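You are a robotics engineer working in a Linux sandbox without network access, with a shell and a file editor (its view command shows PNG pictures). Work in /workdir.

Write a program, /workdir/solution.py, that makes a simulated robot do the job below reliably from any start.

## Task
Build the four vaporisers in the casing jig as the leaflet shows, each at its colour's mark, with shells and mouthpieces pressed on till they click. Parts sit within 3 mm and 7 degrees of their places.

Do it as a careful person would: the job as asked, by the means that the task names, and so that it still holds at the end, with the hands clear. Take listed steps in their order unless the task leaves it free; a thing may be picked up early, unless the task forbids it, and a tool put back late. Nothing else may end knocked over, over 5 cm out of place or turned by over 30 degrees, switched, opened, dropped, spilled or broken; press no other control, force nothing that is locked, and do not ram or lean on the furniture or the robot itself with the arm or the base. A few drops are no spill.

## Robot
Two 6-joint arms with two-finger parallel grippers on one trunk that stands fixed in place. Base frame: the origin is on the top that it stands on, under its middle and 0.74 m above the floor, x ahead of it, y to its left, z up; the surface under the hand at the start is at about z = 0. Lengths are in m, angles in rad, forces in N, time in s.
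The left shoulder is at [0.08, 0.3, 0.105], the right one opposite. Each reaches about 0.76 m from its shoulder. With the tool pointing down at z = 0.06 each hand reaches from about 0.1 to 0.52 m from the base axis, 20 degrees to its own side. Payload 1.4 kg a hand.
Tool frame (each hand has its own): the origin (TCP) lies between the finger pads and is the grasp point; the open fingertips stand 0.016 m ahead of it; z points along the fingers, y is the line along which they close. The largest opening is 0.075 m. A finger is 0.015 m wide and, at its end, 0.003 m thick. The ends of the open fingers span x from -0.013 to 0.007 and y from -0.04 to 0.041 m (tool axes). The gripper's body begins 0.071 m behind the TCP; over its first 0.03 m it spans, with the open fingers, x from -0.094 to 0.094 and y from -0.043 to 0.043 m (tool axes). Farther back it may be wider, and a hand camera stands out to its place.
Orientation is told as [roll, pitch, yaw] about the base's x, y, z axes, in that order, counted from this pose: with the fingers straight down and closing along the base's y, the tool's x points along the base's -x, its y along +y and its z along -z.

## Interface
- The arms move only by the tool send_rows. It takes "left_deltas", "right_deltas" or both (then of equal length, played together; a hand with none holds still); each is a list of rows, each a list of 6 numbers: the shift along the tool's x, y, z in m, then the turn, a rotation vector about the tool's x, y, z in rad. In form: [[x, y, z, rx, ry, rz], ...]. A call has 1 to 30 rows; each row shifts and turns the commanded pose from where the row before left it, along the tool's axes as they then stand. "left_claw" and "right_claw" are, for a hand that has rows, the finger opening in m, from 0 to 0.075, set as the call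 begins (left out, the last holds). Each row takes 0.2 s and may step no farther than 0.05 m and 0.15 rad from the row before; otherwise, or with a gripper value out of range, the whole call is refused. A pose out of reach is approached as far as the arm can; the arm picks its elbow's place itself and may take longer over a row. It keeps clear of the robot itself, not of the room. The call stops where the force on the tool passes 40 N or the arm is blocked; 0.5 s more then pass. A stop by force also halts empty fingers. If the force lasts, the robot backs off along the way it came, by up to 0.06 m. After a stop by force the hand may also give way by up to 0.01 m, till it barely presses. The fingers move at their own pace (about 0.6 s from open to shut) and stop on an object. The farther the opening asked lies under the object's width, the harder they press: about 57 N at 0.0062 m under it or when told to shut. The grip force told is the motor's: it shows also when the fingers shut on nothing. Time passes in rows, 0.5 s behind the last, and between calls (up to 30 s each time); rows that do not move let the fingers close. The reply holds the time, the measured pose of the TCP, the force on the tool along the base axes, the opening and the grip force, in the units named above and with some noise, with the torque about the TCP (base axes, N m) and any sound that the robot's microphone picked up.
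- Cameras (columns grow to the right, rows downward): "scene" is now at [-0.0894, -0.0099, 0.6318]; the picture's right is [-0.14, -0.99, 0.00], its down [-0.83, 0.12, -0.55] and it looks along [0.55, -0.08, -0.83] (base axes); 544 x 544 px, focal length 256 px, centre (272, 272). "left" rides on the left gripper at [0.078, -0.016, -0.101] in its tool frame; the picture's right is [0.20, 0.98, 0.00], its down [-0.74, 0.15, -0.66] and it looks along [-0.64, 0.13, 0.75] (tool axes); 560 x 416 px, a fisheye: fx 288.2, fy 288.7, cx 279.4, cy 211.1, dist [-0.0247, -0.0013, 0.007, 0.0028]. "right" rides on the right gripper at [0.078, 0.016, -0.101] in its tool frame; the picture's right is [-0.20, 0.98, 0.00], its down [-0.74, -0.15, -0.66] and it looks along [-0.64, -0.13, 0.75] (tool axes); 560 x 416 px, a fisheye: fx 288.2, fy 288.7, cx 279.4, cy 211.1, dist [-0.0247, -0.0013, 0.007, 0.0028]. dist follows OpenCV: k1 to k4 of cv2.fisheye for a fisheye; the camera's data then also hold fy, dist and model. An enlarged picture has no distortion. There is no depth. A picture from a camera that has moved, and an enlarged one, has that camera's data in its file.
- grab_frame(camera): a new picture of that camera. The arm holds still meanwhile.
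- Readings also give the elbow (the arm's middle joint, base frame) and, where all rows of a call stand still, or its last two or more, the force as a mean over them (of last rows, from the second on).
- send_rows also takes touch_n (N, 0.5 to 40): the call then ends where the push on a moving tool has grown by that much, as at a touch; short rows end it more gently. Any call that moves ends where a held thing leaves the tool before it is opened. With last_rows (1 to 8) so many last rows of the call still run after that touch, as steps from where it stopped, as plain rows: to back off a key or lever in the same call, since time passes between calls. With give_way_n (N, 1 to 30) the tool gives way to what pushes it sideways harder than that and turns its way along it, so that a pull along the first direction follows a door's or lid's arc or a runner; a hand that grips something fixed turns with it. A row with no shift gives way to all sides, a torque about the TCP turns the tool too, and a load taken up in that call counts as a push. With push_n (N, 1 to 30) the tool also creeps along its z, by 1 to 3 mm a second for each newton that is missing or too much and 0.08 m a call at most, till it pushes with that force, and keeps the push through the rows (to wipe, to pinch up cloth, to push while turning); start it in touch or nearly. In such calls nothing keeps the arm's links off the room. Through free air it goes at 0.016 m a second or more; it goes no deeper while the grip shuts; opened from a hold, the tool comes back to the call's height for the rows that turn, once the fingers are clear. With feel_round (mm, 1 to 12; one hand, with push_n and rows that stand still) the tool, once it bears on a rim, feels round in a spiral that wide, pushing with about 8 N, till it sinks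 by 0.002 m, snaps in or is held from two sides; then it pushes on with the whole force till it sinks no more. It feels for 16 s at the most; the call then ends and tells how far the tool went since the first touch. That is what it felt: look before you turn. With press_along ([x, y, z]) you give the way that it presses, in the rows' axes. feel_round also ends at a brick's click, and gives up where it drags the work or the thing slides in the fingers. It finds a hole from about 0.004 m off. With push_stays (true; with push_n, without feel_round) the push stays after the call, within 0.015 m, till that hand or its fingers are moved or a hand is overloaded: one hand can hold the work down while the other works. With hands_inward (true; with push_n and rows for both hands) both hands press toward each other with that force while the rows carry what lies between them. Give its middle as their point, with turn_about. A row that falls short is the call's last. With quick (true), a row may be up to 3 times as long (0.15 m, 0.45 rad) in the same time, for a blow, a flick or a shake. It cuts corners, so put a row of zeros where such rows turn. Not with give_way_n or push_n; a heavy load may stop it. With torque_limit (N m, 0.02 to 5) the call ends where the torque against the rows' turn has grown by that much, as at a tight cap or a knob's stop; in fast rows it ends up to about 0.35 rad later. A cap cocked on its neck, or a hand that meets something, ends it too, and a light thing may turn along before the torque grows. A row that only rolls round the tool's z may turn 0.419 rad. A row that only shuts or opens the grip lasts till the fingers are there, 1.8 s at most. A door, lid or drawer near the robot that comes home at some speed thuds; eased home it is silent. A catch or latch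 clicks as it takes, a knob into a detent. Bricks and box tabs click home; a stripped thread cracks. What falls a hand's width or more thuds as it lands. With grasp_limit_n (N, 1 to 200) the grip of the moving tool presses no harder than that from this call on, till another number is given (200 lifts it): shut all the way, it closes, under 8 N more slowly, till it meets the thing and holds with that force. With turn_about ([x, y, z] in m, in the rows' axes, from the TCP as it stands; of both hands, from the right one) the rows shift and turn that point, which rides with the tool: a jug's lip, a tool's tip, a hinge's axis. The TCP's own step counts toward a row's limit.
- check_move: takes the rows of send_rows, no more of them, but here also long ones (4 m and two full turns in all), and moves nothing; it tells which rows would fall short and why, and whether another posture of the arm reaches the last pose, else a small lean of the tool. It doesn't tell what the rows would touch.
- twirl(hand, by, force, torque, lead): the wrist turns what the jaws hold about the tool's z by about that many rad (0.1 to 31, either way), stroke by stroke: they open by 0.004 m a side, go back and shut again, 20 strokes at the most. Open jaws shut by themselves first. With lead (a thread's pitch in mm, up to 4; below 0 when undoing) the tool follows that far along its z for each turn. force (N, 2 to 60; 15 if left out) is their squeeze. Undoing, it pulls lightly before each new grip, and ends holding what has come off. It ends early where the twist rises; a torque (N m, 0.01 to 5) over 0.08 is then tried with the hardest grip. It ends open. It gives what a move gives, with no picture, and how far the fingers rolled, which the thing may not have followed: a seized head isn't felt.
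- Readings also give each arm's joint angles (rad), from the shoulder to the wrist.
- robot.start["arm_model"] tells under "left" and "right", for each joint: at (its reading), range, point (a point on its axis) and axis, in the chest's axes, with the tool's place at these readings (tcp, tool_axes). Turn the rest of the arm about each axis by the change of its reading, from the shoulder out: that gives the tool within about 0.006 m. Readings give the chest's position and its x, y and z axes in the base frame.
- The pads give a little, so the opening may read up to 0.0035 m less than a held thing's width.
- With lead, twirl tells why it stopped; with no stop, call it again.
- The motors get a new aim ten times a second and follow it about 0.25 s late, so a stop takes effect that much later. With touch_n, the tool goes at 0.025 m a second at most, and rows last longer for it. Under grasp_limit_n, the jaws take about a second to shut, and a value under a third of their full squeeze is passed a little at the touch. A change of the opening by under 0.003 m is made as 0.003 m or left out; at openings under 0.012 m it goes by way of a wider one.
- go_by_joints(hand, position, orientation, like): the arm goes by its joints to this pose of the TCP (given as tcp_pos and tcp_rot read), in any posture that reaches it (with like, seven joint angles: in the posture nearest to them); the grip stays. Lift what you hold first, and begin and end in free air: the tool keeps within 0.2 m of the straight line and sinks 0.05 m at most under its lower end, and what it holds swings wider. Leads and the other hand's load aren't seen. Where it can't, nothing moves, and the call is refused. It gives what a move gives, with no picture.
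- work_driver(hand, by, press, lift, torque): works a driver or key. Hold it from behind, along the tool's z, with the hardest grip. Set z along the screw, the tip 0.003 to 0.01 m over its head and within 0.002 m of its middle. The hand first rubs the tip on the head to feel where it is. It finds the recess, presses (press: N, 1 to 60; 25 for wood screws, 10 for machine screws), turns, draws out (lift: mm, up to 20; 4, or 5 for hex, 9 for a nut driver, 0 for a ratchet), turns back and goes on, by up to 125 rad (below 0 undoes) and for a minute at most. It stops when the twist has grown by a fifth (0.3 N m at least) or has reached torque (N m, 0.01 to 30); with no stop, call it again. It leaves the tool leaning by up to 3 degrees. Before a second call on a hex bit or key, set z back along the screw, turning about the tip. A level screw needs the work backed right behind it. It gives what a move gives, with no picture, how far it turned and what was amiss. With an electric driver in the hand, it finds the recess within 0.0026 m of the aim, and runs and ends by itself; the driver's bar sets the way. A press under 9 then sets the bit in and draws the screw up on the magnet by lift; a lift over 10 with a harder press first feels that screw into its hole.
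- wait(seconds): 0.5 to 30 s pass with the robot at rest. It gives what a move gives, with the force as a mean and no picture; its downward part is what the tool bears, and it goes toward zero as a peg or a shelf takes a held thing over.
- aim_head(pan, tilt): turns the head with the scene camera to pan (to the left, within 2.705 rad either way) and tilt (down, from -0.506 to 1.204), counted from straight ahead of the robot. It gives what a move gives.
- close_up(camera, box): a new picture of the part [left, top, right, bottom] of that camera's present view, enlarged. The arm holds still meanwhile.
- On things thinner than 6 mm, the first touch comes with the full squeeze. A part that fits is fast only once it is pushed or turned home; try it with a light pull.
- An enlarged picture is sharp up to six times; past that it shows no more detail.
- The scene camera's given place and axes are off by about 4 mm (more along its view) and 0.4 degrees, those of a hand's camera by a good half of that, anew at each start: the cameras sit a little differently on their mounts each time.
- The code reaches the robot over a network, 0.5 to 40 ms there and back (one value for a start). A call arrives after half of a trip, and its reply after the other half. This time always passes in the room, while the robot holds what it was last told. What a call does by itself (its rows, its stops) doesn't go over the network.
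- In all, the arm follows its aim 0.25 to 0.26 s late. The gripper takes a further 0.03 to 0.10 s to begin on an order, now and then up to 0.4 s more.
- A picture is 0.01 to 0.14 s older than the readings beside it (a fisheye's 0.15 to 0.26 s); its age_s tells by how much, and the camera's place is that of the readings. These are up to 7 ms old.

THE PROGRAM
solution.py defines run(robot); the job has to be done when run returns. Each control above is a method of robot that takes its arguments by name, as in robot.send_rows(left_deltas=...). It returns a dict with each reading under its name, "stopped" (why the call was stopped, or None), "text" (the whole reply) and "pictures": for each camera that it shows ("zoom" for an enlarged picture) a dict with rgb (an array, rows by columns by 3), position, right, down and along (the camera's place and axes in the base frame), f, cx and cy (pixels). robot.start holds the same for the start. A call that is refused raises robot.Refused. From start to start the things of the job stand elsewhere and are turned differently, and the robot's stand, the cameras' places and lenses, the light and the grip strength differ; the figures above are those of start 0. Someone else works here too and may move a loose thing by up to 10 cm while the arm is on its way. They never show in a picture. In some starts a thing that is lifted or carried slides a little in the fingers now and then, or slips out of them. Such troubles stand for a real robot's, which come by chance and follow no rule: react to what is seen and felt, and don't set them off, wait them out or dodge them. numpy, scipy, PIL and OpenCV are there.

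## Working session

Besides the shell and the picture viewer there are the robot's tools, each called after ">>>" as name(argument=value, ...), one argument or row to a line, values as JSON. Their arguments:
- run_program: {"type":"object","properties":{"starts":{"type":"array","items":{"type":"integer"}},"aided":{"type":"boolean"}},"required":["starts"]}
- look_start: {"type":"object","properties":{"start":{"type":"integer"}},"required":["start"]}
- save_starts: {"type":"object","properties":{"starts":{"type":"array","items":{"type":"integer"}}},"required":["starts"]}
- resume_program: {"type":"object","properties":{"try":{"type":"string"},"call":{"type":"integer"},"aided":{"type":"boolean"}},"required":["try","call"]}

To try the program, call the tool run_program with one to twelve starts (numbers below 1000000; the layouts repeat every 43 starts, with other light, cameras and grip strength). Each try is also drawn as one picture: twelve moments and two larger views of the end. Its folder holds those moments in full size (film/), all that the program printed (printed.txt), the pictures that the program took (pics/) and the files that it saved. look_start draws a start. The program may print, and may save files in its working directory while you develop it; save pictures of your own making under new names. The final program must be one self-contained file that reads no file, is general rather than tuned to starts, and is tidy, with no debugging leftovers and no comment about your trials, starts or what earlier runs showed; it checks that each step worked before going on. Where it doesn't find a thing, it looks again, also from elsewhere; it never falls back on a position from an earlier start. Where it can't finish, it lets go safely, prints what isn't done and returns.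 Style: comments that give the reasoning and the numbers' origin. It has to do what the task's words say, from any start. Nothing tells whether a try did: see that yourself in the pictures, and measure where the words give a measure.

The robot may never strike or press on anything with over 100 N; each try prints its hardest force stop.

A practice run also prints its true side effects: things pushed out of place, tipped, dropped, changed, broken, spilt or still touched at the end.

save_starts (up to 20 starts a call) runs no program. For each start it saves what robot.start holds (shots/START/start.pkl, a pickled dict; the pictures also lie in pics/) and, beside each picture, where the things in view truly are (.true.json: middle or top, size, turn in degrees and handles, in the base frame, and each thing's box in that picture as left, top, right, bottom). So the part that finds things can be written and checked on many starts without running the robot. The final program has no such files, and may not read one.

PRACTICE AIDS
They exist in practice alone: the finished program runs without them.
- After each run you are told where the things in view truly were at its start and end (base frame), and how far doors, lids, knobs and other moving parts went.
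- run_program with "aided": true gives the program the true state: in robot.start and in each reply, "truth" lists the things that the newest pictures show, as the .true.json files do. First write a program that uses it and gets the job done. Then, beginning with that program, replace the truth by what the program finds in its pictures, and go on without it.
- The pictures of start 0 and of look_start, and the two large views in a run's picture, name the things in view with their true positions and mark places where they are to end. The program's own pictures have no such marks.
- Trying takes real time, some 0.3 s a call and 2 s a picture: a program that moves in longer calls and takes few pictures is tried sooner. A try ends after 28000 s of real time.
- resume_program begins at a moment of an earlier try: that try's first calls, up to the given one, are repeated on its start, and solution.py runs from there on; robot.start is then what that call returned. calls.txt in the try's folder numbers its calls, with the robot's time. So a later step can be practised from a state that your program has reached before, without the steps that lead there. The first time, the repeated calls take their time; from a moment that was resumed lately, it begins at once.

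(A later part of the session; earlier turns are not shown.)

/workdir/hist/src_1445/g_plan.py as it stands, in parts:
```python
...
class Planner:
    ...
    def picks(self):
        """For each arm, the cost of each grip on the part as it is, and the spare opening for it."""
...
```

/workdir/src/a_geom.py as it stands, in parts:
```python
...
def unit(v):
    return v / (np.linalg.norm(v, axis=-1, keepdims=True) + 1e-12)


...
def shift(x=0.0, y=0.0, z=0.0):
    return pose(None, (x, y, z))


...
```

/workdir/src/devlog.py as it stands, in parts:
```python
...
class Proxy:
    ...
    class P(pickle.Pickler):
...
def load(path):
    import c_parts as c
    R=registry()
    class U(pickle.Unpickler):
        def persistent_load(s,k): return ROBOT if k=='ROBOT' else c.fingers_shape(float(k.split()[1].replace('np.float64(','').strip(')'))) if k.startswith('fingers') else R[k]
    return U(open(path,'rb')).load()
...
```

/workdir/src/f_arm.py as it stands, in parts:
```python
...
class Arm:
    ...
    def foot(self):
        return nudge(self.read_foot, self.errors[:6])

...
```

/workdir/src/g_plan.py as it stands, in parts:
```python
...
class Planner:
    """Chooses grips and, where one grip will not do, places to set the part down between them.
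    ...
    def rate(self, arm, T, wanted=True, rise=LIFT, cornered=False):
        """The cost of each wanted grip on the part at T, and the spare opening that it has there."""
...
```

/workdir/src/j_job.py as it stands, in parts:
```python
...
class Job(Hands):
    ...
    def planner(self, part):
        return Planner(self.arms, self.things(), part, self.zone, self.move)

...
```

View /tmp/m.png

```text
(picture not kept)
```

```bash
cd /workdir; cat src/g_plan.py
```

```text
from f_arm import *  # DEV


# ---------------------------------------------------------------------------
# Planning: the robot as balls, routes between postures, and the choice of grips.
# ---------------------------------------------------------------------------
def finger_balls():
    """Balls (x, y, z, radius) that fill one finger; y counts from the opening."""
    sections, balls = np.array(FINGER[::-1], float).T, []
    for z, count in ((14.5, 4), (11, 5), (6, 5), (0, 5), (-8, 5), (-18, 5), (-30, 5), (-43, 5), (-58, 6)):
        x0, x1, y0, y1 = (np.interp(z, sections[0], column) for column in sections[1:])
        r = (y1 - y0) / 2
        balls += [(x, y0 + r, z, r) for x in np.linspace(x0 + r, x1 - r, count)]
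    # The corners that meet the bench first when the hand leans.
    return np.array(balls + [(-8.4, 1.4, 15, 1), (6, 1.4, 15, 1), (6, 2, 8, 1.5), (-89, 12, -57, 7)]) * MM


FINGER_BALLS = finger_balls()
# The gripper's body and motor, and the camera on its strut (y as for the right hand).
BODY_BALLS = np.array([(x, y, -86, 22) for x in (-76, -45, -13) for y in (-26, 0, 26)]
                      + [(-44, 0, -128, 34), (20, 4, -113, 15), (50, 10, -113, 15), (84, 18, -110, 19)]) * MM
# Link, and a ball in its frame. These and the following are fitted to where check_move finds the
# robot in its own way. The first five are turret and upper arm; the wrist begins with the tenth.
LINK_BALLS = [(0, (13, 0, -4), 59), (1, (0, 0, 41), 50), (1, (0, 0, 97), 40), (1, (0, 0, 145), 45), (1, (0, 0, 205), 48),
              (2, (0, 0, 0), 55), (2, (-55, 0, 20), 50), (2, (-57, 0, 90), 47), (2, (-58, 0, 165), 43),
              (3, (-3, 0, 6), 54), (3, (-40, 0, 60), 34), (3, (-75, 0, 80), 31), (4, (-3, 0, -7), 34)]
# The head's pole leans back from its foot between the arms.
POLE_BALLS = np.array([(0, 0, 22, 60), (-100, 0, 650, 90)] + [(39 - 0.4 * z, 0, z, 30 + z / 40) for z in range(65, 600, 35)]) * MM
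# An arm's foot looks like a post on a thin plate, but is solid over the whole plate.
FOOT_BALLS = np.array([(60, 300 * side + y, 39, 47) for side in (1, -1) for y in (-72, 0, 72)]) * MM
FEET = [Thing("foot", Shape([block(MIXED, 0, 68, 72, 204)], spacing=1), shift(0.06, 0.3 * side)) for side in (1, -1)]
FAR = 40 * MM  # more room than this counts as free


def hand_balls(opening, side):
    """The hand's balls in the tool's frame, for one opening or a stack of them."""
    finger = FINGER_BALLS + np.asarray(opening)[..., None, None] / 2 * [0, 1, 0, 0]
    body = np.broadcast_to(BODY_BALLS * [1, -side, 1, 1], finger.shape[:-2] + BODY_BALLS.shape)
    return np.concatenate([finger, finger * [1, -1, 1, 1], body], -2)


def placed(T, balls):
    """Balls moved by stacks of poses."""
    P = balls[..., :3] @ np.swapaxes(T[..., :3, :3], -1, -2) + T[..., None, :3, 3]
    return np.concatenate([P, np.broadcast_to(balls[..., 3:], P.shape[:-1] + (1,))], -1)


def arm_balls(foot, Q, hand):
    frames = link_frames(foot, Q)
    links = [placed(frames[link], np.array([[*at, r]]) * MM) for link, at, r in LINK_BALLS]
    return np.concatenate(links + [placed(frames[-1], hand)], -2)


def room_among(things, balls):
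    """How far each ball is from the nearest thing, up to FAR."""
    flat = balls.reshape(-1, 4)
    P, r = np.ascontiguousarray(flat[:, :3]), flat[:, 3]
    room = np.full(len(P), FAR)
    if len(P) and things:
        for thing in things:
            near = np.flatnonzero(cdist([thing.middle], P)[0] - r < thing.shape.radius + FAR)
            if len(near):
                distance = thing.shape.distance(apply(inv(thing.T), P[near])) - r[near]
                room[near] = np.minimum(room[near], distance)
    return room.reshape(balls.shape[:-1])


class Space:
    """What one arm has to keep clear of while the other is parked."""

    def __init__(self, arm, other, things, floor=0.0):
        self.arm, self.things, self.floor = arm, list(things), floor
        self.robot = np.vstack([FOOT_BALLS, POLE_BALLS, arm_balls(other.foot, PARKED, BODY_BALLS)])

    def from_robot(self, balls, slimmer=0.0):
        """How far the arm is from the rest of the robot, and its hand from its own upper arm. The balls
        overlap by 8 mm or so before anything meets."""
        P, r = balls[..., :3], balls[..., 3] - slimmer * (balls[..., 3] > 12 * MM)
        batches = np.array_split(P.reshape(-1, 3), 1 + r.size // BATCH)
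        apart = np.concatenate([(cdist(B, self.robot[:, :3]) - self.robot[:, 3]).min(1) for B in batches]).reshape(r.shape) - r
        fold = np.linalg.norm(P[..., 9:, None, :] - P[..., None, :5, :], axis=-1) - r[..., 9:, None] - balls[..., None, :5, 3]
        return np.minimum(apart[..., 2:].min(-1), fold.min((-1, -2))) + 8 * MM

    def rooms(self, Q, opening, load=None):
        """For each posture, the room to things and the room over the bench.

        `load` is the held shape with its pose in the tool's frame.
        """
        arm, hand = self.arm, hand_balls(opening, self.arm.side)
        # The robot's own guard goes by its readings, and takes all but the fingers for slimmer.
        as_read = arm_balls(arm.read_foot, arm.as_read(Q), hand)
        fingers = as_read[..., len(LINK_BALLS):-len(BODY_BALLS), :]
        guard = np.minimum(self.from_robot(as_read, 5 * MM), room_among(FEET, fingers).min(-1))
        if load is not None:
            points = apply(load[1], load[0].points[::len(load[0].points) // 70])
            hand = np.vstack([hand, np.c_[points, np.full(len(points), MM)]])
        balls = arm_balls(arm.foot, Q, hand)
        # Guard and feet are known to some 6 mm, and the robot is asked before each move. So that
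        # much overlap still counts as a last bit of room.
        unsure = np.minimum(guard, room_among(FEET, balls[..., 2:, :]).min(-1))
        stout = balls.copy()  # the camera guides the hand; the links behind it are known to 10 mm only
        stout[..., :len(LINK_BALLS), 3] += 10 * MM
        room = np.min([room_among(self.things, stout[..., 2:, :]).min(-1), self.from_robot(balls),
                       np.maximum(unsure, 1.8 * MM + 0.1 * unsure), arm.from_barred(Q) / 2], axis=0)
        return room, (balls[..., 5:, 2] - balls[..., 5:, 3]).min(-1) - self.floor

    def room(self, Q, opening, load=None):
        return np.minimum(*self.rooms(Q, opening, load))

    def route(self, start, goal, *how):
        """Postures, one per row, from start to goal. From behind its own foot, an arm may have to fold up first."""
        try:
            return self.roadmap(start, goal, *how)
        except Trouble:
            return np.vstack([self.roadmap(start, PARKED, *how), self.roadmap(PARKED, goal, *how)])

    def roadmap(self, start, goal, opening, load, rng):
        """The shortest free way over random postures between start and goal; its rows are short where room is scarce."""
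        ends = np.array([start, goal])
        end_room = np.maximum(self.room(ends, opening, load), MM)
        raised = joints_for(self.arm.foot, np.array([shift(z=z) @ T for T in link_frames(self.arm.foot, ends)[-1]
                                                     for z in (0.02, 0.045, 0.08, 0.13)]))
        edges = {}

        def edge(a, b):
            key = a.tobytes() + b.tobytes()
            if key not in edges:
                Q = np.linspace(a, b, 2 + int(norm((b - a) * REACH) / (12 * MM)))
                edges[key] = Q, self.room(Q, opening, load)
            return edges[key]

        # Corners are cut and the arm trails by some mm, so 25 mm is asked for, less near the ends.
        for care, count in ((1, 30), (1, 70), (0.6, 70), (0.3, 120)):
            share = rng.choice([0, 1, *rng.random(3)], (4 * count, 1))
            picks = start + share * (goal - start) + [0, -0.2, -0.15, 0, 0, 0] \
                + rng.normal(size=(4 * count, 6)) * 0.3 * rng.random((4 * count, 1)) ** 0.5 * count / 50
            picks = np.vstack([raised, picks, PARKED])
            picks = picks[np.isfinite(self.arm.strain(picks))]
            nodes = np.vstack([ends, picks[self.room(picks, opening, load) > 0.7 * care * end_room.min()][:count]])
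            length = cdist(nodes * REACH, nodes * REACH) + 0.04
            for _ in range(3 * count):
                total, before = dijkstra(length, indices=1, return_predecessors=True)
                if np.isinf(total[0]):
                    break
                stops = [0]
                while stops[-1] != 1:
                    stops.append(before[stops[-1]])
                for i, j in zip(stops, stops[1:]):
                    Q, room = edge(nodes[i], nodes[j])
                    away = cdist(Q * REACH, ends * REACH)
                    need = care * np.minimum((0.7 * end_room + 0.25 * away).min(1), 25 * MM)
                    if ((room < need) & (away.min(1) > 8 * MM)).any():
                        length[i, j] = length[j, i] = np.inf
                        break
                else:
                    legs = [edge(nodes[i], nodes[j]) for i, j in zip(stops, stops[1:])]
                    return self.timed(np.vstack([leg[0] for leg in legs]), np.concatenate([leg[1] for leg in legs]))
        raise Trouble(f"no free way for the {self.arm.hand} arm")

    def timed(self, Q, room):
        """A densely sampled way as rows, each within the interface's limits."""
        T = link_frames(self.arm.foot, Q)[-1]
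        turn = Rotation.from_matrix(np.swapaxes(T[:-1, :3, :3], 1, 2) @ T[1:, :3, :3]).magnitude()
        rows = np.max([np.linalg.norm(np.diff(T[:, :3, 3], axis=0), axis=1) / 0.046, turn / 0.14,
                       np.linalg.norm(np.diff(Q, axis=0) * REACH, axis=1)
                       / np.clip(1.6 * room[1:], 14 * MM, 64 * MM)], axis=0)
        clock = np.r_[0, np.cumsum(rows + 1e-9)]
        ticks = np.linspace(0, clock[-1], int(np.ceil(clock[-1])) + 1)[1:]
        return np.array([np.interp(ticks, clock, q) for q in Q.T]).T

    def vantages(self, point, distances, rng, count=2500):
        """Free postures from which the hand's camera sees the point beyond the fingers. Near an arm's
        foot there are few; then a flatter, farther view will do, with the point off the picture's middle."""
        arm, found = self.arm, np.zeros((0, 6))
        for bold in (0, 0.5, 1, 1, 1):
            sight = -unit(rng.normal(size=(count, 3)) * [1, 1, 0] * (0.5 + 0.4 * bold) + UP)
            right = unit(np.cross(sight, rng.normal(size=(count, 3))))
            C = np.zeros((count, 4, 4)) + np.eye(4)
            # The fingers fill the picture's lower half, so the point is kept some 18 degrees above its middle.
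            turns = (rng.uniform(-1, 1, (count, 3)) * [10, 30, 0] * bold - [18, 0, 0]) * DEG
            C[:, :3, :3] = np.stack([right, np.cross(sight, right), sight], -1) @ Rotation.from_rotvec(turns).as_matrix()
            C[:, :3, 3] = point - sight * rng.uniform(distances[0], distances[1] + 0.1 * bold, (count, 1))
            Q = joints_for(arm.foot, C @ inv(arm.mount))
            keep = np.flatnonzero(arm.strain(Q) < 0.3 + 0.6 * bold)[:200]
            Q, eye = Q[keep], C[keep, :3, 3]
            ray = point + np.linspace(0.2, 0.9, 12)[:, None, None] * (eye - point)
            clear = room_among(self.things, np.dstack([ray, np.zeros(ray.shape[:2])])).min(0) > 10 * MM
            robot = np.vstack([self.robot[len(FOOT_BALLS):], arm_balls(arm.foot, PARKED, BODY_BALLS)[:1]])
            clear &= (np.linalg.norm(ray[:, :, None] - robot[:, :3], axis=-1) > robot[:, 3] - 10 * MM).all((0, 2))
            if clear.any():
                found = np.vstack([found, Q[clear][self.room(Q[clear], arm.opening) > 22 * MM]])
            if len(found) >= 12:
                break
        return found


TIP = FINGER[0][0] * MM  # the fingertips, ahead of the TCP
BACK = 32 * MM  # from this far back the hand looks at a part, and so far it withdraws
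LIFT = 25 * MM
HOVER = 14 * MM  # over what a part goes onto, the hand first looks from this height
SLANTS = (-15, 15, -30, 30, -45, 45)  # degrees; see grips_of
SPARES = ((7 * MM, 0.0), (4 * MM, 0.25), (2.2 * MM, 0.9))  # room between finger and part, and its cost


def lifted(tool, by, cornered):
    """The tool raised with what it has gripped. Out of a corner it leaves by the way that it came, if that is steep."""
    return np.where(cornered & (tool[..., 2:3, 2:3] < -0.7), tool @ shift(z=-by), shift(z=by) @ tool)


class Grips:
    """Ways to hold a part: poses G of the tool in the part's frame, the widths between the jaws,
    the heights in the part that they close on, and what each costs."""

    def __init__(self, G, width, height, cost):
        self.G, self.width, self.height, self.cost = G, width, height, cost
        self.lean = np.arccos(np.clip(-G[:, 2, 2], -1, 1))
        self.family = np.unique(G[:, :3, :3].round(3).reshape(-1, 9) + 0.0, axis=0, return_inverse=True)[1].ravel()

    def plus(self, G, width, height, cost):
        """These grips and, after them, some more."""
        return Grips(np.r_[self.G, G], np.r_[self.width, width], np.r_[self.height, height], np.r_[self.cost, cost])


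@functools.lru_cache
def grips_of(kind, slants=(0,), offsets=(0,)):
    """A hold is (axis that the fingers close along, width, heights of its middle, cost, bites),
    a bite being how far the tips pass that middle. The tool may come from any side about the axis.
    With a slant, in degrees about the part's z, they close on its rounded corners instead; with an
    offset, in mm, beside its middle."""
    holds = {CAP: [(1, 24, [7.5], -0.4, [0.5]), (0, 38, [7.5], 0, [0.5]),
                   (1, 19.5, [14.5], 1.4, [1, 0]), (0, 33.7, [14.5], 1.8, [1, 0])],
             CORE: [(1, 18.4, [57, 63], 0, [8, 4, 1.5]), (0, 31.6, [57, 63], 0.4, [8, 4, 1.5])],
             SHELL: [(1, 24, [60, 48, 36], 0, [7, 3]), (0, 38, [60, 66, 48, 36], 0.4, [7, 3])],
             SEAL: [(1, 9.6, [10.5], 0, [4, 2, 0.5]), (0, 16, [10.5], 0.4, [4, 2, 0.5]),
                    (0, 32.2, [1.5], 1, [2.5, 1])],
             MOUTHPIECE: [(1, 10.4, [26.8], 0, [4, 2]), (0, 23, [24.5], 2, [4, 2]),
                          (0, 38, [9], 0.3, [6, 4, 2]), (1, 24, [9], 0.5, [2, 0.5])]}
    found, shape = [], next(iter(kind.shapes.values()))
    for (axis, width, heights, cost, bites), slant, offset in itertools.product(holds[kind], slants, offsets):
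        if slant and axis:
            continue
        corners = next(p for p in shape.pieces if p.span[0] < heights[0] * MM < p.span[1]).corners / MM
        width += np.ptp(corners @ rz(slant * DEG)[:, axis]) - np.ptp(corners[:, axis])
        cost += bool(slant) * (1 + abs(slant) / 60) + abs(offset) / 5
        beside = offset * MM * rz(slant * DEG)[:, 1 - axis]
        for height, bite, angle, flip in itertools.product(heights, bites, np.arange(-180, 180, 6) * DEG, (1, -1)):
            y = flip * rz(slant * DEG)[:, axis]
            z = -rot(y * angle) @ UP
            G = pose(np.array([np.cross(y, z), y, z]).T, beside + height * MM * UP + (bite * MM - TIP) * z)
            # Fingers that go 1 mm too deep must still not meet a wider piece of the part.
            balls = placed(G @ shift(z=MM), hand_balls((width + 0.8) * MM, 1))
            if (shape.distance(balls[:, :3]) > balls[:, 3]).all():
                shallow = 0.8 * (max(bites) - bite) / max(max(bites) - min(bites), 1)
                found.append((G, width * MM, height * MM, cost + shallow + 0.02 * abs(height - heights[0])))
    return Grips(*(np.array(column) for column in zip(*found)))


class Move:
    """One carry: which arm takes the part with which grip, and in which pose it lets it go.

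    `rest` is the pose that the part then settles in on the bench, None if it is built in.
    """

    def __init__(self, cost=np.inf, planner=None, arm=None, grip=0, target=None, release=0.0, rest=None):
        self.cost, self.arm, self.target, self.rest = cost, arm, target, rest
        self.begun = False  # the part stands on its seat already, and is not to be lifted
        if planner:
            self.part, self.cornered, grips = planner.part, planner.cornered, planner.grips
            self.G, self.width, self.height = grips.G[grip], grips.width[grip], grips.height[grip]
            self.opening, self.release = self.width + 2 * planner.picks[arm][1][grip], self.width + 2 * release


def cheapest(moves):
    return min(moves, key=lambda move: move.cost, default=Move())


class Planner:
    """Chooses grips and, where one grip will not do, places to set the part down between them.

    Costs come as one number for each grip, inf where that grip cannot be had.
    """

    REGRIP = 1.5  # the cost of setting a part down and taking it again

    def __init__(self, arms, things, part, zone, taken=None):
        """Where a hand already holds the part, `taken` is the move that it took it with."""
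        self.arms, self.part, self.zone, self.grips = arms, part, zone, grips_of(part.kind)
        self.holder = next((arm for arm in arms if arm.held is part), None)
        if self.holder:  # the grip that it has now cannot be taken anew
            self.grips = self.grips.plus([inv(self.holder.in_hand)], taken.width, taken.height, np.inf)
        self.things = [t for t in things if t is not part]
        self.jig = next(t for t in things if t.shape is JIG)
        self.spaces = {arm: Space(arm, other, self.things) for arm, other in zip(arms, arms[::-1])}
        self.cornered = False
        self.picks = self.ways_to_pick()
        # Close to a wall or to an arm's foot, worse grips will have to do.
        for bearable, slants, offsets in ((2.5, SLANTS, (0,)), (4, (0, *SLANTS), (-4, 4))):
            if self.cheapest_pick() > bearable:
                self.cornered = True
                self.add_grips(grips_of(part.kind, slants, offsets))

    def add_grips(self, more):
        """Adds those of many more grips that can be had on the part as it is."""
        known, self.grips = self.grips, more
        can = np.isfinite([cost for cost, _ in self.ways_to_pick().values()]).any(0)
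        self.grips = known.plus(more.G[can], more.width[can], more.height[can], more.cost[can])
        self.picks = self.ways_to_pick()

    def above_bench(self, T):
        """Which grips keep the hand off the bench, with the part at T."""
        up, shut = T[2] @ self.grips.G, hand_balls(0.0, 1)  # the way up in the tool's axes, and the tool's height
        heights = up[:, :3] @ shut[:, :3].T + up[:, 3:] - shut[:, 3]
        heights[:, :-len(BODY_BALLS)] -= np.abs(up[:, 1:2]) * self.grips.width[:, None] / 2  # opened, one finger is lower
        return heights.min(1) > 1.2 * MM

    def rate(self, arm, T, wanted=True, rise=LIFT, cornered=False):
        """The cost of each wanted grip on the part at T, and the spare opening that it has there."""
        cost, spare = np.full(len(self.grips.G), np.inf), np.zeros(len(self.grips.G))
        every = np.flatnonzero(wanted & self.above_bench(T))
        for index in np.array_split(every, 1 + len(every) // 100):  # in batches, to spare memory
            tool = T @ self.grips.G[index]
            stops = [tool, tool @ shift(z=-BACK / 3), tool @ shift(z=-BACK),
                     lifted(tool, rise / 2, cornered), lifted(tool, rise, cornered)]
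            Q = joints_for(arm.foot, np.array(stops))
            strain = arm.strain(Q).max(0)
            again = np.isfinite(strain)
            for extra, price in SPARES:
                index, Q, strain = index[again], Q[:, again], strain[again]
                if len(index) == 0:
                    break
                room, floor = (r.min(0) for r in self.spaces[arm].rooms(Q, self.grips.width[index] + 2 * extra))
                now = (price + strain + 2 * ramp(-room, -7 * MM, -MM) ** 2 + 2 * ramp(-room, -2 * MM, -1.2 * MM)
                       + 0.5 * ramp(-floor, -3 * MM, -MM))
                better = (room > 1.2 * MM) & (floor > MM) & (now < cost[index])
                cost[index[better]], spare[index[better]] = now[better], extra
                again = (room < 7 * MM) & (room > -8 * MM)
        return cost, spare

    def ways_to_pick(self):
        """For each arm, the cost of each grip on the part as it is, and the spare opening for it."""
        picks, G = {}, self.grips.G
        for arm in self.arms:
            if self.holder:
                picks[arm] = np.where(np.isinf(self.grips.cost) & (arm is self.holder), 0, np.inf), np.zeros(len(G))
                continue
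            cost, spare = self.rate(arm, self.part.T, cornered=self.cornered)
            for failed in (grip for hand, grip in self.part.failed if hand is arm):
                cost += 1.5 * ramp((G[:, :3, :3] * failed[:3, :3]).sum((1, 2)), 2.6, 3)  # like it within 37 degrees
            picks[arm] = cost + self.grips.cost, spare
        return picks

    def cheapest_pick(self):
        return min(cost.min() for cost, _ in self.picks.values())

    def can_pick(self):
        return np.isfinite(self.cheapest_pick())

    def builds(self, seats):
        """(arm, seat, costs, spares) for each arm and each way round that the part may sit."""
        kind, builds = self.part.kind, []
        # Fingers that hold a mouthpiece by its body land on the shell's rim before it has clicked.
        wanted = (self.grips.lean < kind.lean) & (self.grips.height > kind.clicks * (kind.lips[-1] + 10 * MM))
        for arm, T in itertools.product(self.arms, seats):
            cost, spare = self.rate(arm, shift(z=kind.drop) @ T, wanted, kind.rise + HOVER)
            # The wrist is soft: a push goes straight down only if the wrist stands over the part.
            wrist = levers(link_frames(arm.foot, joints_for(arm.foot, T @ self.grips.G)), T[:3, 3])[:, 3:, 2]
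            builds.append((arm, T, cost + np.nan_to_num(wrist ** 2).sum(1) / kind.lever ** 2, spare))
        return builds

    def spots(self):
        """Free places on the bench, the roomiest first, with what each costs."""
        xy = np.stack(np.meshgrid(np.arange(0.1, 0.48, 0.015), np.arange(-0.5, 0.5, 0.015)), -1).reshape(-1, 2)
        xy = xy[[self.zone((x, y, 0), 40 * MM) for x, y in xy]]
        room = room_among(self.things, np.c_[xy, np.full(len(xy), 5 * MM), np.full(len(xy), 28 * MM)])
        chosen = []
        for i in np.argsort(-room, kind="stable")[:(room > 0).sum()]:
            if np.linalg.norm(xy[chosen] - xy[i], axis=1).min(initial=1) > 0.05:
                chosen.append(i)
        # Short carries are the safer ones.
        way = sum(np.linalg.norm(xy[chosen] - t.middle[:2], axis=1) for t in (self.part, self.jig))
        return xy[chosen], 0.6 * (1 - room[chosen] / FAR) + 0.7 * (way - norm((self.part.middle - self.jig.middle)[:2]))

    def places(self):
        """Poses to let the part go in, the poses that it then comes to rest in, and their costs."""
        kind, shape, found = self.part.kind, self.part.shape, []
        xy, prices = self.spots()
        # Where it has no room to be turned, it can be carried off just as it lies.
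        rests = [R @ rz(turn) for R, _ in kind.rests for turn in (0, np.pi)[:1 + kind.symmetric]]
        now = max(rests, key=lambda R: R[2] @ self.part.T[2, :3])
        new = all(R[2] @ now[2] < 0.99 for R, _, _ in kind.ways_down)
        for R, tilt, price in kind.ways_down + [(now, 0.0, 1.0)] * new:
            if R[2] @ now[2] > 0.99:  # such carries must not go on for ever
                price += 0.4 * self.part.carries
            # From its narrow side it is turned up lengthwise; that way it rights itself from farther.
            lengthwise = abs(now[2, 0]) > 0.5 and R[2, 2] > 0.99
            tipped = ry(1.3 * tilt) if lengthwise else rx(tilt)
            held, down = resting(shape, tipped @ R, np.zeros(2)), resting(shape, R, np.zeros(2))
            edge = shape.corners[np.argmin(shape.corners @ held[2, :3])]  # it rocks back on this
            down[:2, 3] += (apply(held, edge) - apply(down, edge))[:2] * [lengthwise, not lengthwise]
            for (x, y), extra in zip(xy, prices):
                for yaw in np.arange(0, 360, 30) * DEG:
                    T = pose(rz(yaw), (x, y, 0))
                    found.append((T @ held, T @ down, price + extra))
        return [np.array(column) for column in zip(*found)]

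    def table(self, arm, places):
        """The cost of each grip at each of many places, with no look at the things around.

        Grips that differ only by some millimetres along the part are reckoned as one.
        """
        table = np.full((len(places), len(self.grips.G)), np.inf, np.float32)
        tilts = np.round(places[:, 2, :3], 3)
        for tilt in np.unique(tilts, axis=0):
            rows = np.flatnonzero((tilts == tilt).all(1))
            usable = np.flatnonzero(self.above_bench(places[rows[0]]))
            _, first, same = np.unique(self.grips.family[usable], return_index=True, return_inverse=True)
            for some in np.array_split(rows, 1 + len(rows) // 40):
                tool = places[some, None] @ self.grips.G[usable[first]]
                strain = arm.strain(joints_for(arm.foot, np.array([tool, tool @ shift(z=-BACK)]))).max(0)
                table[np.ix_(some, usable)] = strain[:, same]
        return table

    def by_way_of(self, builds=None, away_from=()):
        """The best move to a free place, with what it costs to go on from there to the `builds`."""
        held, down, price = self.places
        price = price + self.REGRIP + sum(6 * ramp(-np.linalg.norm((down[:, :3, 3] - P)[:, :2], axis=1), -0.17, -0.1)
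                                          for P in away_from)
        puts = {arm: self.table(arm, held) for arm in self.arms}
        onward, after = {}, 0.0
        if builds:
            takes = {arm: self.table(arm, down) + self.grips.cost for arm in self.arms}
            onward = {arm: np.min([cost for a, _, cost, _ in builds if a is arm], axis=0) for arm in self.arms}
            for further in (True, True, False):  # it may have to be set down twice more
                after = np.min([(takes[arm] + onward[arm]).min(1) for arm in self.arms], axis=0)
                if further:
                    onward = {arm: np.minimum(onward[arm], (puts[arm] + (price + after + 1)[:, None]).min(0))
                              for arm in self.arms}
        hoped = np.min([(puts[arm] + self.picks[arm][0]).min(1) for arm in self.arms], axis=0) + price + after
        best = Move()
        for tried in range(80):
            k = hoped.argmin()
            if hoped[k] >= best.cost - 0.2 or (tried > 10 and np.isfinite(best.cost)):
                break
            rest = np.inf if builds else 0
            for arm, cost in onward.items():
                hope = takes[arm][k] + cost
                wanted = np.isfinite(hope) & (hope <= np.sort(hope)[50])
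                rest = min(rest, (self.rate(arm, down[k], wanted)[0] + self.grips.cost + cost).min())
            for arm in self.arms if np.isfinite(rest) else ():
                cost = self.picks[arm][0]
                hope = puts[arm][k] + cost
                put, release = self.rate(arm, held[k], np.isfinite(hope) & (hope <= np.sort(hope)[50]))
                total = cost + put + price[k] + rest
                i = total.argmin()
                best = cheapest([best, Move(total[i], self, arm, i, held[k], release[i], down[k])])
            # What was wrong with this place is likely to be wrong with its neighbours, too.
            hoped += 0.15 * (np.linalg.norm(held[:, :3, 3] - held[k, :3, 3], axis=1) < 0.04)
            hoped[k] = np.inf
        return best

    def straight_in(self, builds):
        """The best move that builds the part in with one grip."""
        moves = []
        for arm, T, cost, release in builds:
            total = self.picks[arm][0] + cost
            i = total.argmin()
            moves.append(Move(total[i], self, arm, i, T, release[i]))
        return cheapest(moves)

    def to_seat(self, seats):
        """The first move of the best way to build the part in; its cost is inf if there is none."""
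        if not self.can_pick():
            return Move()
        builds = self.builds(seats)
        move = self.straight_in(builds)
        if move.cost > self.REGRIP + 1 and any(np.isfinite(cost).any() for _, _, cost, _ in builds):
            return cheapest([move, self.by_way_of(builds)])
        return move

    def aside(self, seats, away_from=()):
        """The best move to a free place; if it can be, one from which the part can be built in later."""
        if not self.can_pick():
            return Move()
        move = self.by_way_of(self.builds(seats), away_from)
        return move if np.isfinite(move.cost) else self.by_way_of(None, away_from)
```

```bash
cd /workdir; sed -n 968,1060p runs/038_start239/dev.txt | grep -vE "rack|leaflet|lid|sink|in hand|base " | cut -c1-220; ls -d runs/*_start24 runs/*_start67 runs/*_start110 2>/dev/null; for d in runs/*_start24; do echo $d; grep -E "MOVE yellow mouth|TROUBLE" $d/dev.txt | cut -c1-150; done; grep -B2 -A12 "no end cap" runs/038_start220/dev.txt | cut -c1-150;  grep -B6 -A12 "no core that" runs/038_start216/dev.txt | cut -c1-150
```

```text
1184 2130    jig (0.0 0.1 0.3)mm (-0.0 -0.0 0.0)deg sd (0.1 0.3 0.4)mm (0.1 0.2 0.0)deg
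1184 2130    #181 built sup 0.98 n 318 sup 0.91 n 207
1184 2130    built (0.6 0.4 -1.2)mm (0.1 -0.0 -0.9)deg mark 0.00 []
1184 2130    CK 1004 built red mouthpiece 299 MB
1184 2130 TROUBLE no mouthpiece that is still needed can be gripped
1190 2138 jig support 0.9744218639009671
1190 2139 found yellow mouthpiece [ 463. -752.   10.] tilt 111 
1190 2139    #182 scene; missing ['yellow mouthpiece']
1195 2145 found yellow mouthpiece [ 461. -751.   10.] tilt 111 
1195 2145    #183 scene; missing []
1195 2145    CK 1017 stock 299 MB
1195 2145 TROUBLE no mouthpiece that is still needed can be gripped
1201 2153 jig support 0.9779202530592765
1201 2154 found yellow mouthpiece [ 463. -752.   10.] tilt 111 
1201 2154    #184 scene; missing ['yellow mouthpiece']
1205 2158 found yellow mouthpiece [ 462. -753.   10.] tilt 111 
1205 2158    #185 scene; missing []
1205 2158    CK 1030 stock 299 MB
1205 2159 TROUBLE no mouthpiece that is still needed can be gripped
1210 2166 jig support 0.9746052109760583
1210 2168 found yellow mouthpiece [ 463. -752.   10.] tilt 111 
1210 2168    #186 scene; missing ['yellow mouthpiece']
1215 2173 found yellow mouthpiece [ 463. -752.   10.] tilt 111 
1215 2173    #187 scene; missing []
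1215 2173    CK 1043 stock 299 MB
1215 2180 MOVE yellow mouthpiece right cost 13.5 width 38 height 9 lean 114 via tilt 111 at [ 377. -228.]
1221 2185    #188 yellow mouthpiece sup 0.90 n 224
1221 2185    sharp 0.84 surprise 1.3 (0.9 -2.2 -1.7)mm (-0.4 -0.7 0.5)deg
1225 2188    closing (0.5 -0.5 1.1)mm (-0.2 0.1 -0.1)deg [-5.4  2.   7. ]
1227 2189    width 36.0 of 38.3 51.8 [-2.38  0.57  4.16]
1228 2193    #189 held sup 0.93 n 241
1228 2193    carry 17 rows, top 172
1233 2199    #190 held sup 0.94 n 241
1233 2199    CK 1057 over place yellow mouthpiece 299 MB
1242 2210    #191 yellow mouthpiece sup 0.93 n 224
1242 2210    sharp 0.85 surprise 1.0 (1.4 -0.3 -0.6)mm (0.4 0.1 -0.3)deg
1242 2213 MOVE yellow mouthpiece left cost 4.4 width 38 height 9 lean 60 via tilt 24 at [ 288. -140.]
1253 2220    #192 yellow mouthpiece sup 0.97 n 218
1253 2220    sharp 0.84 surprise 1.8 (-1.0 -1.5 -0.3)mm (-0.1 0.0 -0.1)deg
1256 2223    closing (-0.5 -0.3 -0.5)mm (-0.2 0.1 -0.1)deg [ 0.4 -0.1  0.1]
1258 2226    width 36.7 of 38.0 52.0 [-0.39  0.77  0.26]
1259 2229    #193 held sup 0.96 n 192
1259 2230    carry 20 rows, top 308
1264 2236    #194 held sup 0.95 n 191
1264 2236    CK 1083 over place yellow mouthpiece 299 MB
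1274 2246    #195 yellow mouthpiece sup 0.92 n 213
1274 2246    sharp 0.78 surprise 1.4 (1.3 -0.1 -0.9)mm (0.1 -0.0 0.0)deg
1274 2247 MOVE yellow mouthpiece right cost 0.7 width 10 height 27 lean 12 final
1284 2255    #196 yellow mouthpiece sup 0.00 n 228
1284 2255    sharp 0.00 surprise 0.0 (0.0 0.0 -0.0)mm (-0.0 -0.0 -0.0)deg
1284 2257 found yellow mouthpiece [ 377. -120.   16.] tilt 0 
1284 2257    #197 scene; missing []
1284 2258    #198 yellow mouthpiece sup 0.95 n 236
1284 2258    sharp 0.86 surprise 1.0 (0.6 0.5 -0.4)mm (0.6 -0.5 1.0)deg
1284 2259 MOVE yellow mouthpiece right cost 0.7 width 10 height 27 lean 12 final
1286 2262    #199 yellow mouthpiece sup 0.94 n 227
1286 2262    sharp 0.83 surprise 0.7 (-0.0 -0.3 -0.6)mm (-0.1 0.0 0.1)deg
1290 2265    closing (0.2 -0.2 -0.1)mm (-0.1 0.0 -0.0)deg [-1.7 -1.1  0.1]
1291 2266    width 9.7 of 10.4 52.4 [-0.19 -0.37 -0.19]
1293 2268    #200 held sup 0.92 n 189
1293 2269    carry 23 rows, top 181
1298 2274    CK 1113 hover yellow mouthpiece 299 MB
1298 2275    jig (-0.2 -0.2 0.1)mm (0.0 -0.0 -0.1)deg sd (0.1 0.2 0.4)mm (0.1 0.2 0.0)deg
1298 2275    #201 aim sup 1.00 n 283 sup 0.93 n 184 sup 0.87 n 216
1300 2278    jig (0.0 -0.2 0.3)mm (0.1 -0.0 -0.0)deg sd (0.1 0.2 0.3)mm (0.1 0.2 0.0)deg
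runs/030_start24
runs/030_start24
 359  607 TROUBLE the core slipped out of the right hand
1228 2251 MOVE yellow mouthpiece right cost 14.0 width 38 height 9 lean 114 via tilt 111 at [ 302. -183.]
1277 2307 MOVE yellow mouthpiece left cost 5.1 width 38 height 9 lean 60 via tilt 24 at [ 181. -181.]
1319 2360 MOVE yellow mouthpiece right cost 0.8 width 10 height 27 lean 12 final
 290  521    built (0.3 -0.1 -0.5)mm (0.2 -0.9 -0.0)deg mark 0.00 []
 290  521    CK 197 built yellow end cap 253 MB
 290  521 TROUBLE no end cap that is still needed can be found
 295  532 jig support 0.9895749812426816
 295  533 rack 0.8353344887169637 (0.1 -0.2 -0.1)mm (-0.0 -0.0 -0.1)deg
 295  534 leaflet 0.9928571428571429 (-0.3 -2.4 -0.7)mm (-0.1 0.0 -0.0)deg
 295  534 lid 0.9934139782582067 (0.6 -2.8 0.1)mm (-0.0 -0.0 -0.1)deg
 295  536    #53 scene; missing ['blue end cap']
 303  544    #54 scene; missing ['blue end cap']
 314  555    #55 scene; missing ['blue end cap']
 317  560    #56 scene; missing ['blue end cap']
 321  566    #57 scene; missing ['blue end cap']
 327  574    #58 scene; missing ['blue end cap']
 335  585 found blue end cap [105. -89.   9.] tilt 0 
 335  585    #59 scene; missing []
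 394  705       sink 2.0 (-0.5 0.7 -1.7)mm (0.1 -0.1 0.0)deg [ 0.3 -0.2  0.7]
 395  706       sink 3.5 (-0.9 0.2 -2.9)mm (0.0 -0.0 0.0)deg [0.3 0.6 0.1]
 396  707       sink 5.0 (-0.7 0.5 -3.7)mm (0.0 -0.0 0.0)deg [ 0.7 -0.8  3.8]
 399  712    band 0.00 0.51
 399  712    #62 blue shell sup 0.93 n 298
 399  712    sharp 0.79 surprise 1.2 (-0.3 1.3 -0.9)mm (-0.0 -0.1 0.4)deg
 399  736 TROUBLE no core that is still needed can be gripped
 411  750 jig support 0.9960909491276693
 411  751 rack 0.8924371983400715 (0.5 -0.1 -0.1)mm (-0.0 -0.0 0.0)deg
 411  751 leaflet 1.0 (0.5 -0.2 0.0)mm (-0.0 -0.0 0.3)deg
 411  751 lid 0.9669447848797701 (0.0 0.4 0.0)mm (0.0 -0.0 0.0)deg
 411  755 found core [383.  41.  29.] tilt 67 
 411  755    #63 scene; missing []
 411  755    CK 322 stock 295 MB
 411  768 MOVE core right cost 3.2 width 18 height 57 lean 84 via tilt 67 at [187.  68.]
 421  775    facing 0.23 -0.66
 421  775    #64 core sup 0.86 n 270
 421  775    sharp 0.66 surprise 0.5 (1.0 -0.5 -0.3)mm (-0.6 0.3 -0.5)deg
 425  778    closing (0.4 -0.3 0.5)mm (-0.0 0.2 0.2)deg [-1.  -0.6  0.2]
```

```bash
cd /tmp/x_start118 && export OMP_NUM_THREADS=1 OPENBLAS_NUM_THREADS=1 && ls /workdir/runs/038_start239/ck10* && cat > far.py <<'EOF'
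import sys,time; sys.path[:0]=['/workdir/src','/workdir/dev']
import devlog as dev, g_plan, f_arm
from j_job import *
job=dev.load('/workdir/runs/038_start239/ck1017.pkl')[0]
part=[p for p in job.parts if p.name=='yellow mouthpiece'][0]; T0=part.T.copy()
arm=job.arms[1]; u=unit((part.middle-arm.foot[:3,3])*[1,1,0]); print(part.middle,u,T0[:3,:3].round(2),arm.errors[6:12]/DEG)
def scan(tag):
    out=[]
    for d in (-15,-10,-6,-3,0,3,6,10,15,20,30):
        part.T=shift(*u*d*MM)@T0; P=job.planner(part); c=P.picks[arm][0]; i=c.argmin()
        out.append('%d:%.1f'%(d,c[i])+('(%.0f)'%np.degrees(np.arccos(-(part.T@P.grips.G[i])[2,2])) if np.isfinite(c[i]) else ''))
    print(tag,' '.join(out),flush=True)
scan('now')
g_plan.BACK=20*MM; g_plan.Planner.rate.__defaults__=(True,16*MM,False); scan('back20')
g_plan.BACK=32*MM; g_plan.Planner.rate.__defaults__=(True,25*MM,False)
g_plan.SLANTS=(-15,15,-22,22,-30,30,-45,45); scan('slant22')
g_plan.SLANTS=(-15,15,-19,19,-23,23,-26,26,-30,30,-45,45); scan('slants')
EOF
python3 far.py
```

```text
/workdir/runs/038_start239/ck1004.pkl
/workdir/runs/038_start239/ck1017.pkl
/workdir/runs/038_start239/ck1030.pkl
/workdir/runs/038_start239/ck1043.pkl
/workdir/runs/038_start239/ck1057.pkl
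/workdir/runs/038_start239/ck1083.pkl
[ 0.46 -0.75  0.01] [ 0.68 -0.73 -0.  ] [[-0.62  0.28  0.73]
 [ 0.78  0.23  0.58]
 [-0.    0.93 -0.36]] [-0.64 -0.21  0.16 -3.46 -3.18  0.97]
now -15:inf -10:inf -6:inf -3:inf 0:inf 3:inf 6:inf 10:inf 15:inf 20:inf 30:inf
back20 -15:inf -10:inf -6:inf -3:inf 0:inf 3:inf 6:inf 10:inf 15:inf 20:inf 30:inf
slant22 -15:3.3(21) -10:3.9(21) -6:inf -3:inf 0:inf 3:inf 6:inf 10:inf 15:inf 20:inf 30:inf
slants -15:3.2(21) -10:3.4(21) -6:3.5(24) -3:3.5(24) 0:3.5(24) 3:3.7(24) 6:3.9(24) 10:inf 15:inf 20:inf 30:inf
```

```bash
cd /tmp/x_start118 && export OMP_NUM_THREADS=1 OPENBLAS_NUM_THREADS=1 && cat > far.py <<'EOF'
import sys,time; sys.path[:0]=['/workdir/src','/workdir/dev']
import devlog as dev, g_plan, f_arm
from j_job import *
def scan(tag):
    out=[]; t=time.time()
    for d in (-10,-5,0,5,10,15,20):
        part.T=shift(*u*d*MM)@T0; P=job.planner(part); c=P.picks[arm][0]; i=c.argmin(); G=P.grips.G[i]
        bite=(G[:3,3]+TIP*G[:3,2]-P.grips.height[i]*UP)@G[:3,2]
        out.append('%d:%.1f'%(d,c[i])+('(%.0f b%.0f)'%(np.degrees(np.arctan(G[1,1]/G[0,1])),bite/MM) if np.isfinite(c[i]) else ''))
    print('  ',tag,' '.join(out),'%.1fs'%(time.time()-t),flush=True)
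import glob
for ck in ['038_start239/ck1004','038_start239/ck1017','038_start239/ck1030','038_start239/ck1043',sorted(glob.glob('/workdir/runs/030_start24/ck*'))[-8][14:-4]]:
    job=dev.load(f'/workdir/runs/{ck}.pkl')[0]
    part=[p for p in job.parts if p.name=='yellow mouthpiece'][0]; T0=part.T.copy()
    arm=job.arms[1]; u=unit((part.middle-arm.foot[:3,3])*[1,1,0]); print(ck,(part.middle*1e3).round(1),T0[2,:3].round(3),(arm.errors[6:12]/DEG).round(1))
    for s in ((15,30,45),(15,20,25,30,45),(12,18,24,30,45),(15,20,25,30,37,45)):
        g_plan.SLANTS=tuple(k*a for a in s for k in (-1,1)); scan(str(s))
EOF
python3 far.py
```

```text
038_start239/ck1004 [ 463.3 -752.3   10.2] [ 0.01  0.94 -0.35] [-0.6 -0.2  0.2 -3.5 -3.2  1. ]
   (15, 30, 45) -10:inf -5:inf 0:inf 5:inf 10:inf 15:inf 20:inf 3.1s
   (15, 20, 25, 30, 45) -10:3.3(-25 b-2) -5:3.5(-25 b-2) 0:3.9(-25 b-2) 5:inf 10:inf 15:inf 20:inf 4.0s
   (12, 18, 24, 30, 45) -10:3.4(-24 b0) -5:3.8(-24 b-2) 0:inf 5:inf 10:inf 15:inf 20:inf 4.0s
   (15, 20, 25, 30, 37, 45) -10:3.3(-25 b-2) -5:3.5(-25 b-2) 0:3.9(-25 b-2) 5:inf 10:inf 15:inf 20:inf 5.3s
038_start239/ck1017 [ 461.4 -751.4   10.1] [-0.    0.93 -0.36] [-0.6 -0.2  0.2 -3.5 -3.2  1. ]
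   (15, 30, 45) -10:inf -5:inf 0:inf 5:inf 10:inf 15:inf 20:inf 0.3s
   (15, 20, 25, 30, 45) -10:3.3(-25 b-2) -5:3.4(-25 b-2) 0:3.7(-25 b-2) 5:4.7(-25 b-2) 10:inf 15:inf 20:inf 0.5s
   (12, 18, 24, 30, 45) -10:3.3(-24 b0) -5:3.6(-24 b-2) 0:4.4(-24 b-2) 5:inf 10:inf 15:inf 20:inf 0.6s
   (15, 20, 25, 30, 37, 45) -10:3.3(-25 b-2) -5:3.4(-25 b-2) 0:3.7(-25 b-2) 5:4.7(-25 b-2) 10:inf 15:inf 20:inf 0.7s
038_start239/ck1030 [ 462.3 -752.7   10.1] [-0.    0.93 -0.36] [-0.6 -0.2  0.2 -3.5 -3.2  1. ]
   (15, 30, 45) -10:inf -5:inf 0:inf 5:inf 10:inf 15:inf 20:inf 0.4s
   (15, 20, 25, 30, 45) -10:3.4(-25 b-2) -5:3.4(-25 b-2) 0:3.9(-25 b-2) 5:inf 10:inf 15:inf 20:inf 0.7s
   (12, 18, 24, 30, 45) -10:3.4(-24 b-2) -5:3.8(-24 b-2) 0:inf 5:inf 10:inf 15:inf 20:inf 0.5s
   (15, 20, 25, 30, 37, 45) -10:3.4(-25 b-2) -5:3.4(-25 b-2) 0:3.9(-25 b-2) 5:inf 10:inf 15:inf 20:inf 0.7s
038_start239/ck1043 [ 462.8 -752.1   10.1] [ 0.01  0.93 -0.36] [-0.6 -0.2  0.2 -3.5 -3.2  1. ]
   (15, 30, 45) -10:3.9(-30 b-2) -5:3.9(-30 b-2) 0:3.9(-30 b-2) 5:3.9(-30 b-2) 10:3.9(-30 b-2) 15:3.9(-30 b-2) 20:4.2(-30 b-2) 0.4s
   (15, 20, 25, 30, 45) -10:3.3(-25 b-2) -5:3.5(-25 b-2) 0:3.9(-30 b-2) 5:3.9(-30 b-2) 10:3.9(-30 b-2) 15:3.9(-30 b-2) 20:4.2(-30 b-2) 0.6s
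   (12, 18, 24, 30, 45) -10:3.4(-24 b0) -5:3.9(-30 b-2) 0:3.9(-30 b-2) 5:3.9(-30 b-2) 10:3.9(-30 b-2) 15:3.9(-30 b-2) 20:4.2(-30 b-2) 0.5s
   (15, 20, 25, 30, 37, 45) -10:3.3(-25 b-2) -5:3.5(-25 b-2) 0:3.9(-30 b-2) 5:3.9(-30 b-2) 10:3.9(-30 b-2) 15:3.9(-30 b-2) 20:4.2(-30 b-2) 0.7s
030_start24/ck0820 [ 466.1 -761.4   10.3] [ 0.01  0.94 -0.35] [-0.7 -0.1 -0.  -3.6 -3.1  0.9]
   (15, 30, 45) -10:3.9(-30 b-2) -5:3.9(-30 b-2) 0:3.9(-30 b-2) 5:3.9(-30 b-2) 10:3.9(-30 b-2) 15:4.1(-30 b-2) 20:4.7(-30 b-2) 0.4s
   (15, 20, 25, 30, 45) -10:3.4(-25 b-2) -5:3.7(-25 b-2) 0:3.9(-30 b-2) 5:3.9(-30 b-2) 10:3.9(-30 b-2) 15:4.1(-30 b-2) 20:4.7(-30 b-2) 0.5s
   (12, 18, 24, 30, 45) -10:3.6(-24 b0) -5:3.9(-30 b-2) 0:3.9(-30 b-2) 5:3.9(-30 b-2) 10:3.9(-30 b-2) 15:4.1(-30 b-2) 20:4.7(-30 b-2) 0.5s
   (15, 20, 25, 30, 37, 45) -10:3.4(-25 b-2) -5:3.7(-25 b-2) 0:3.9(-30 b-2) 5:3.9(-30 b-2) 10:3.9(-30 b-2) 15:4.1(-30 b-2) 20:4.7(-30 b-2) 0.7s
```

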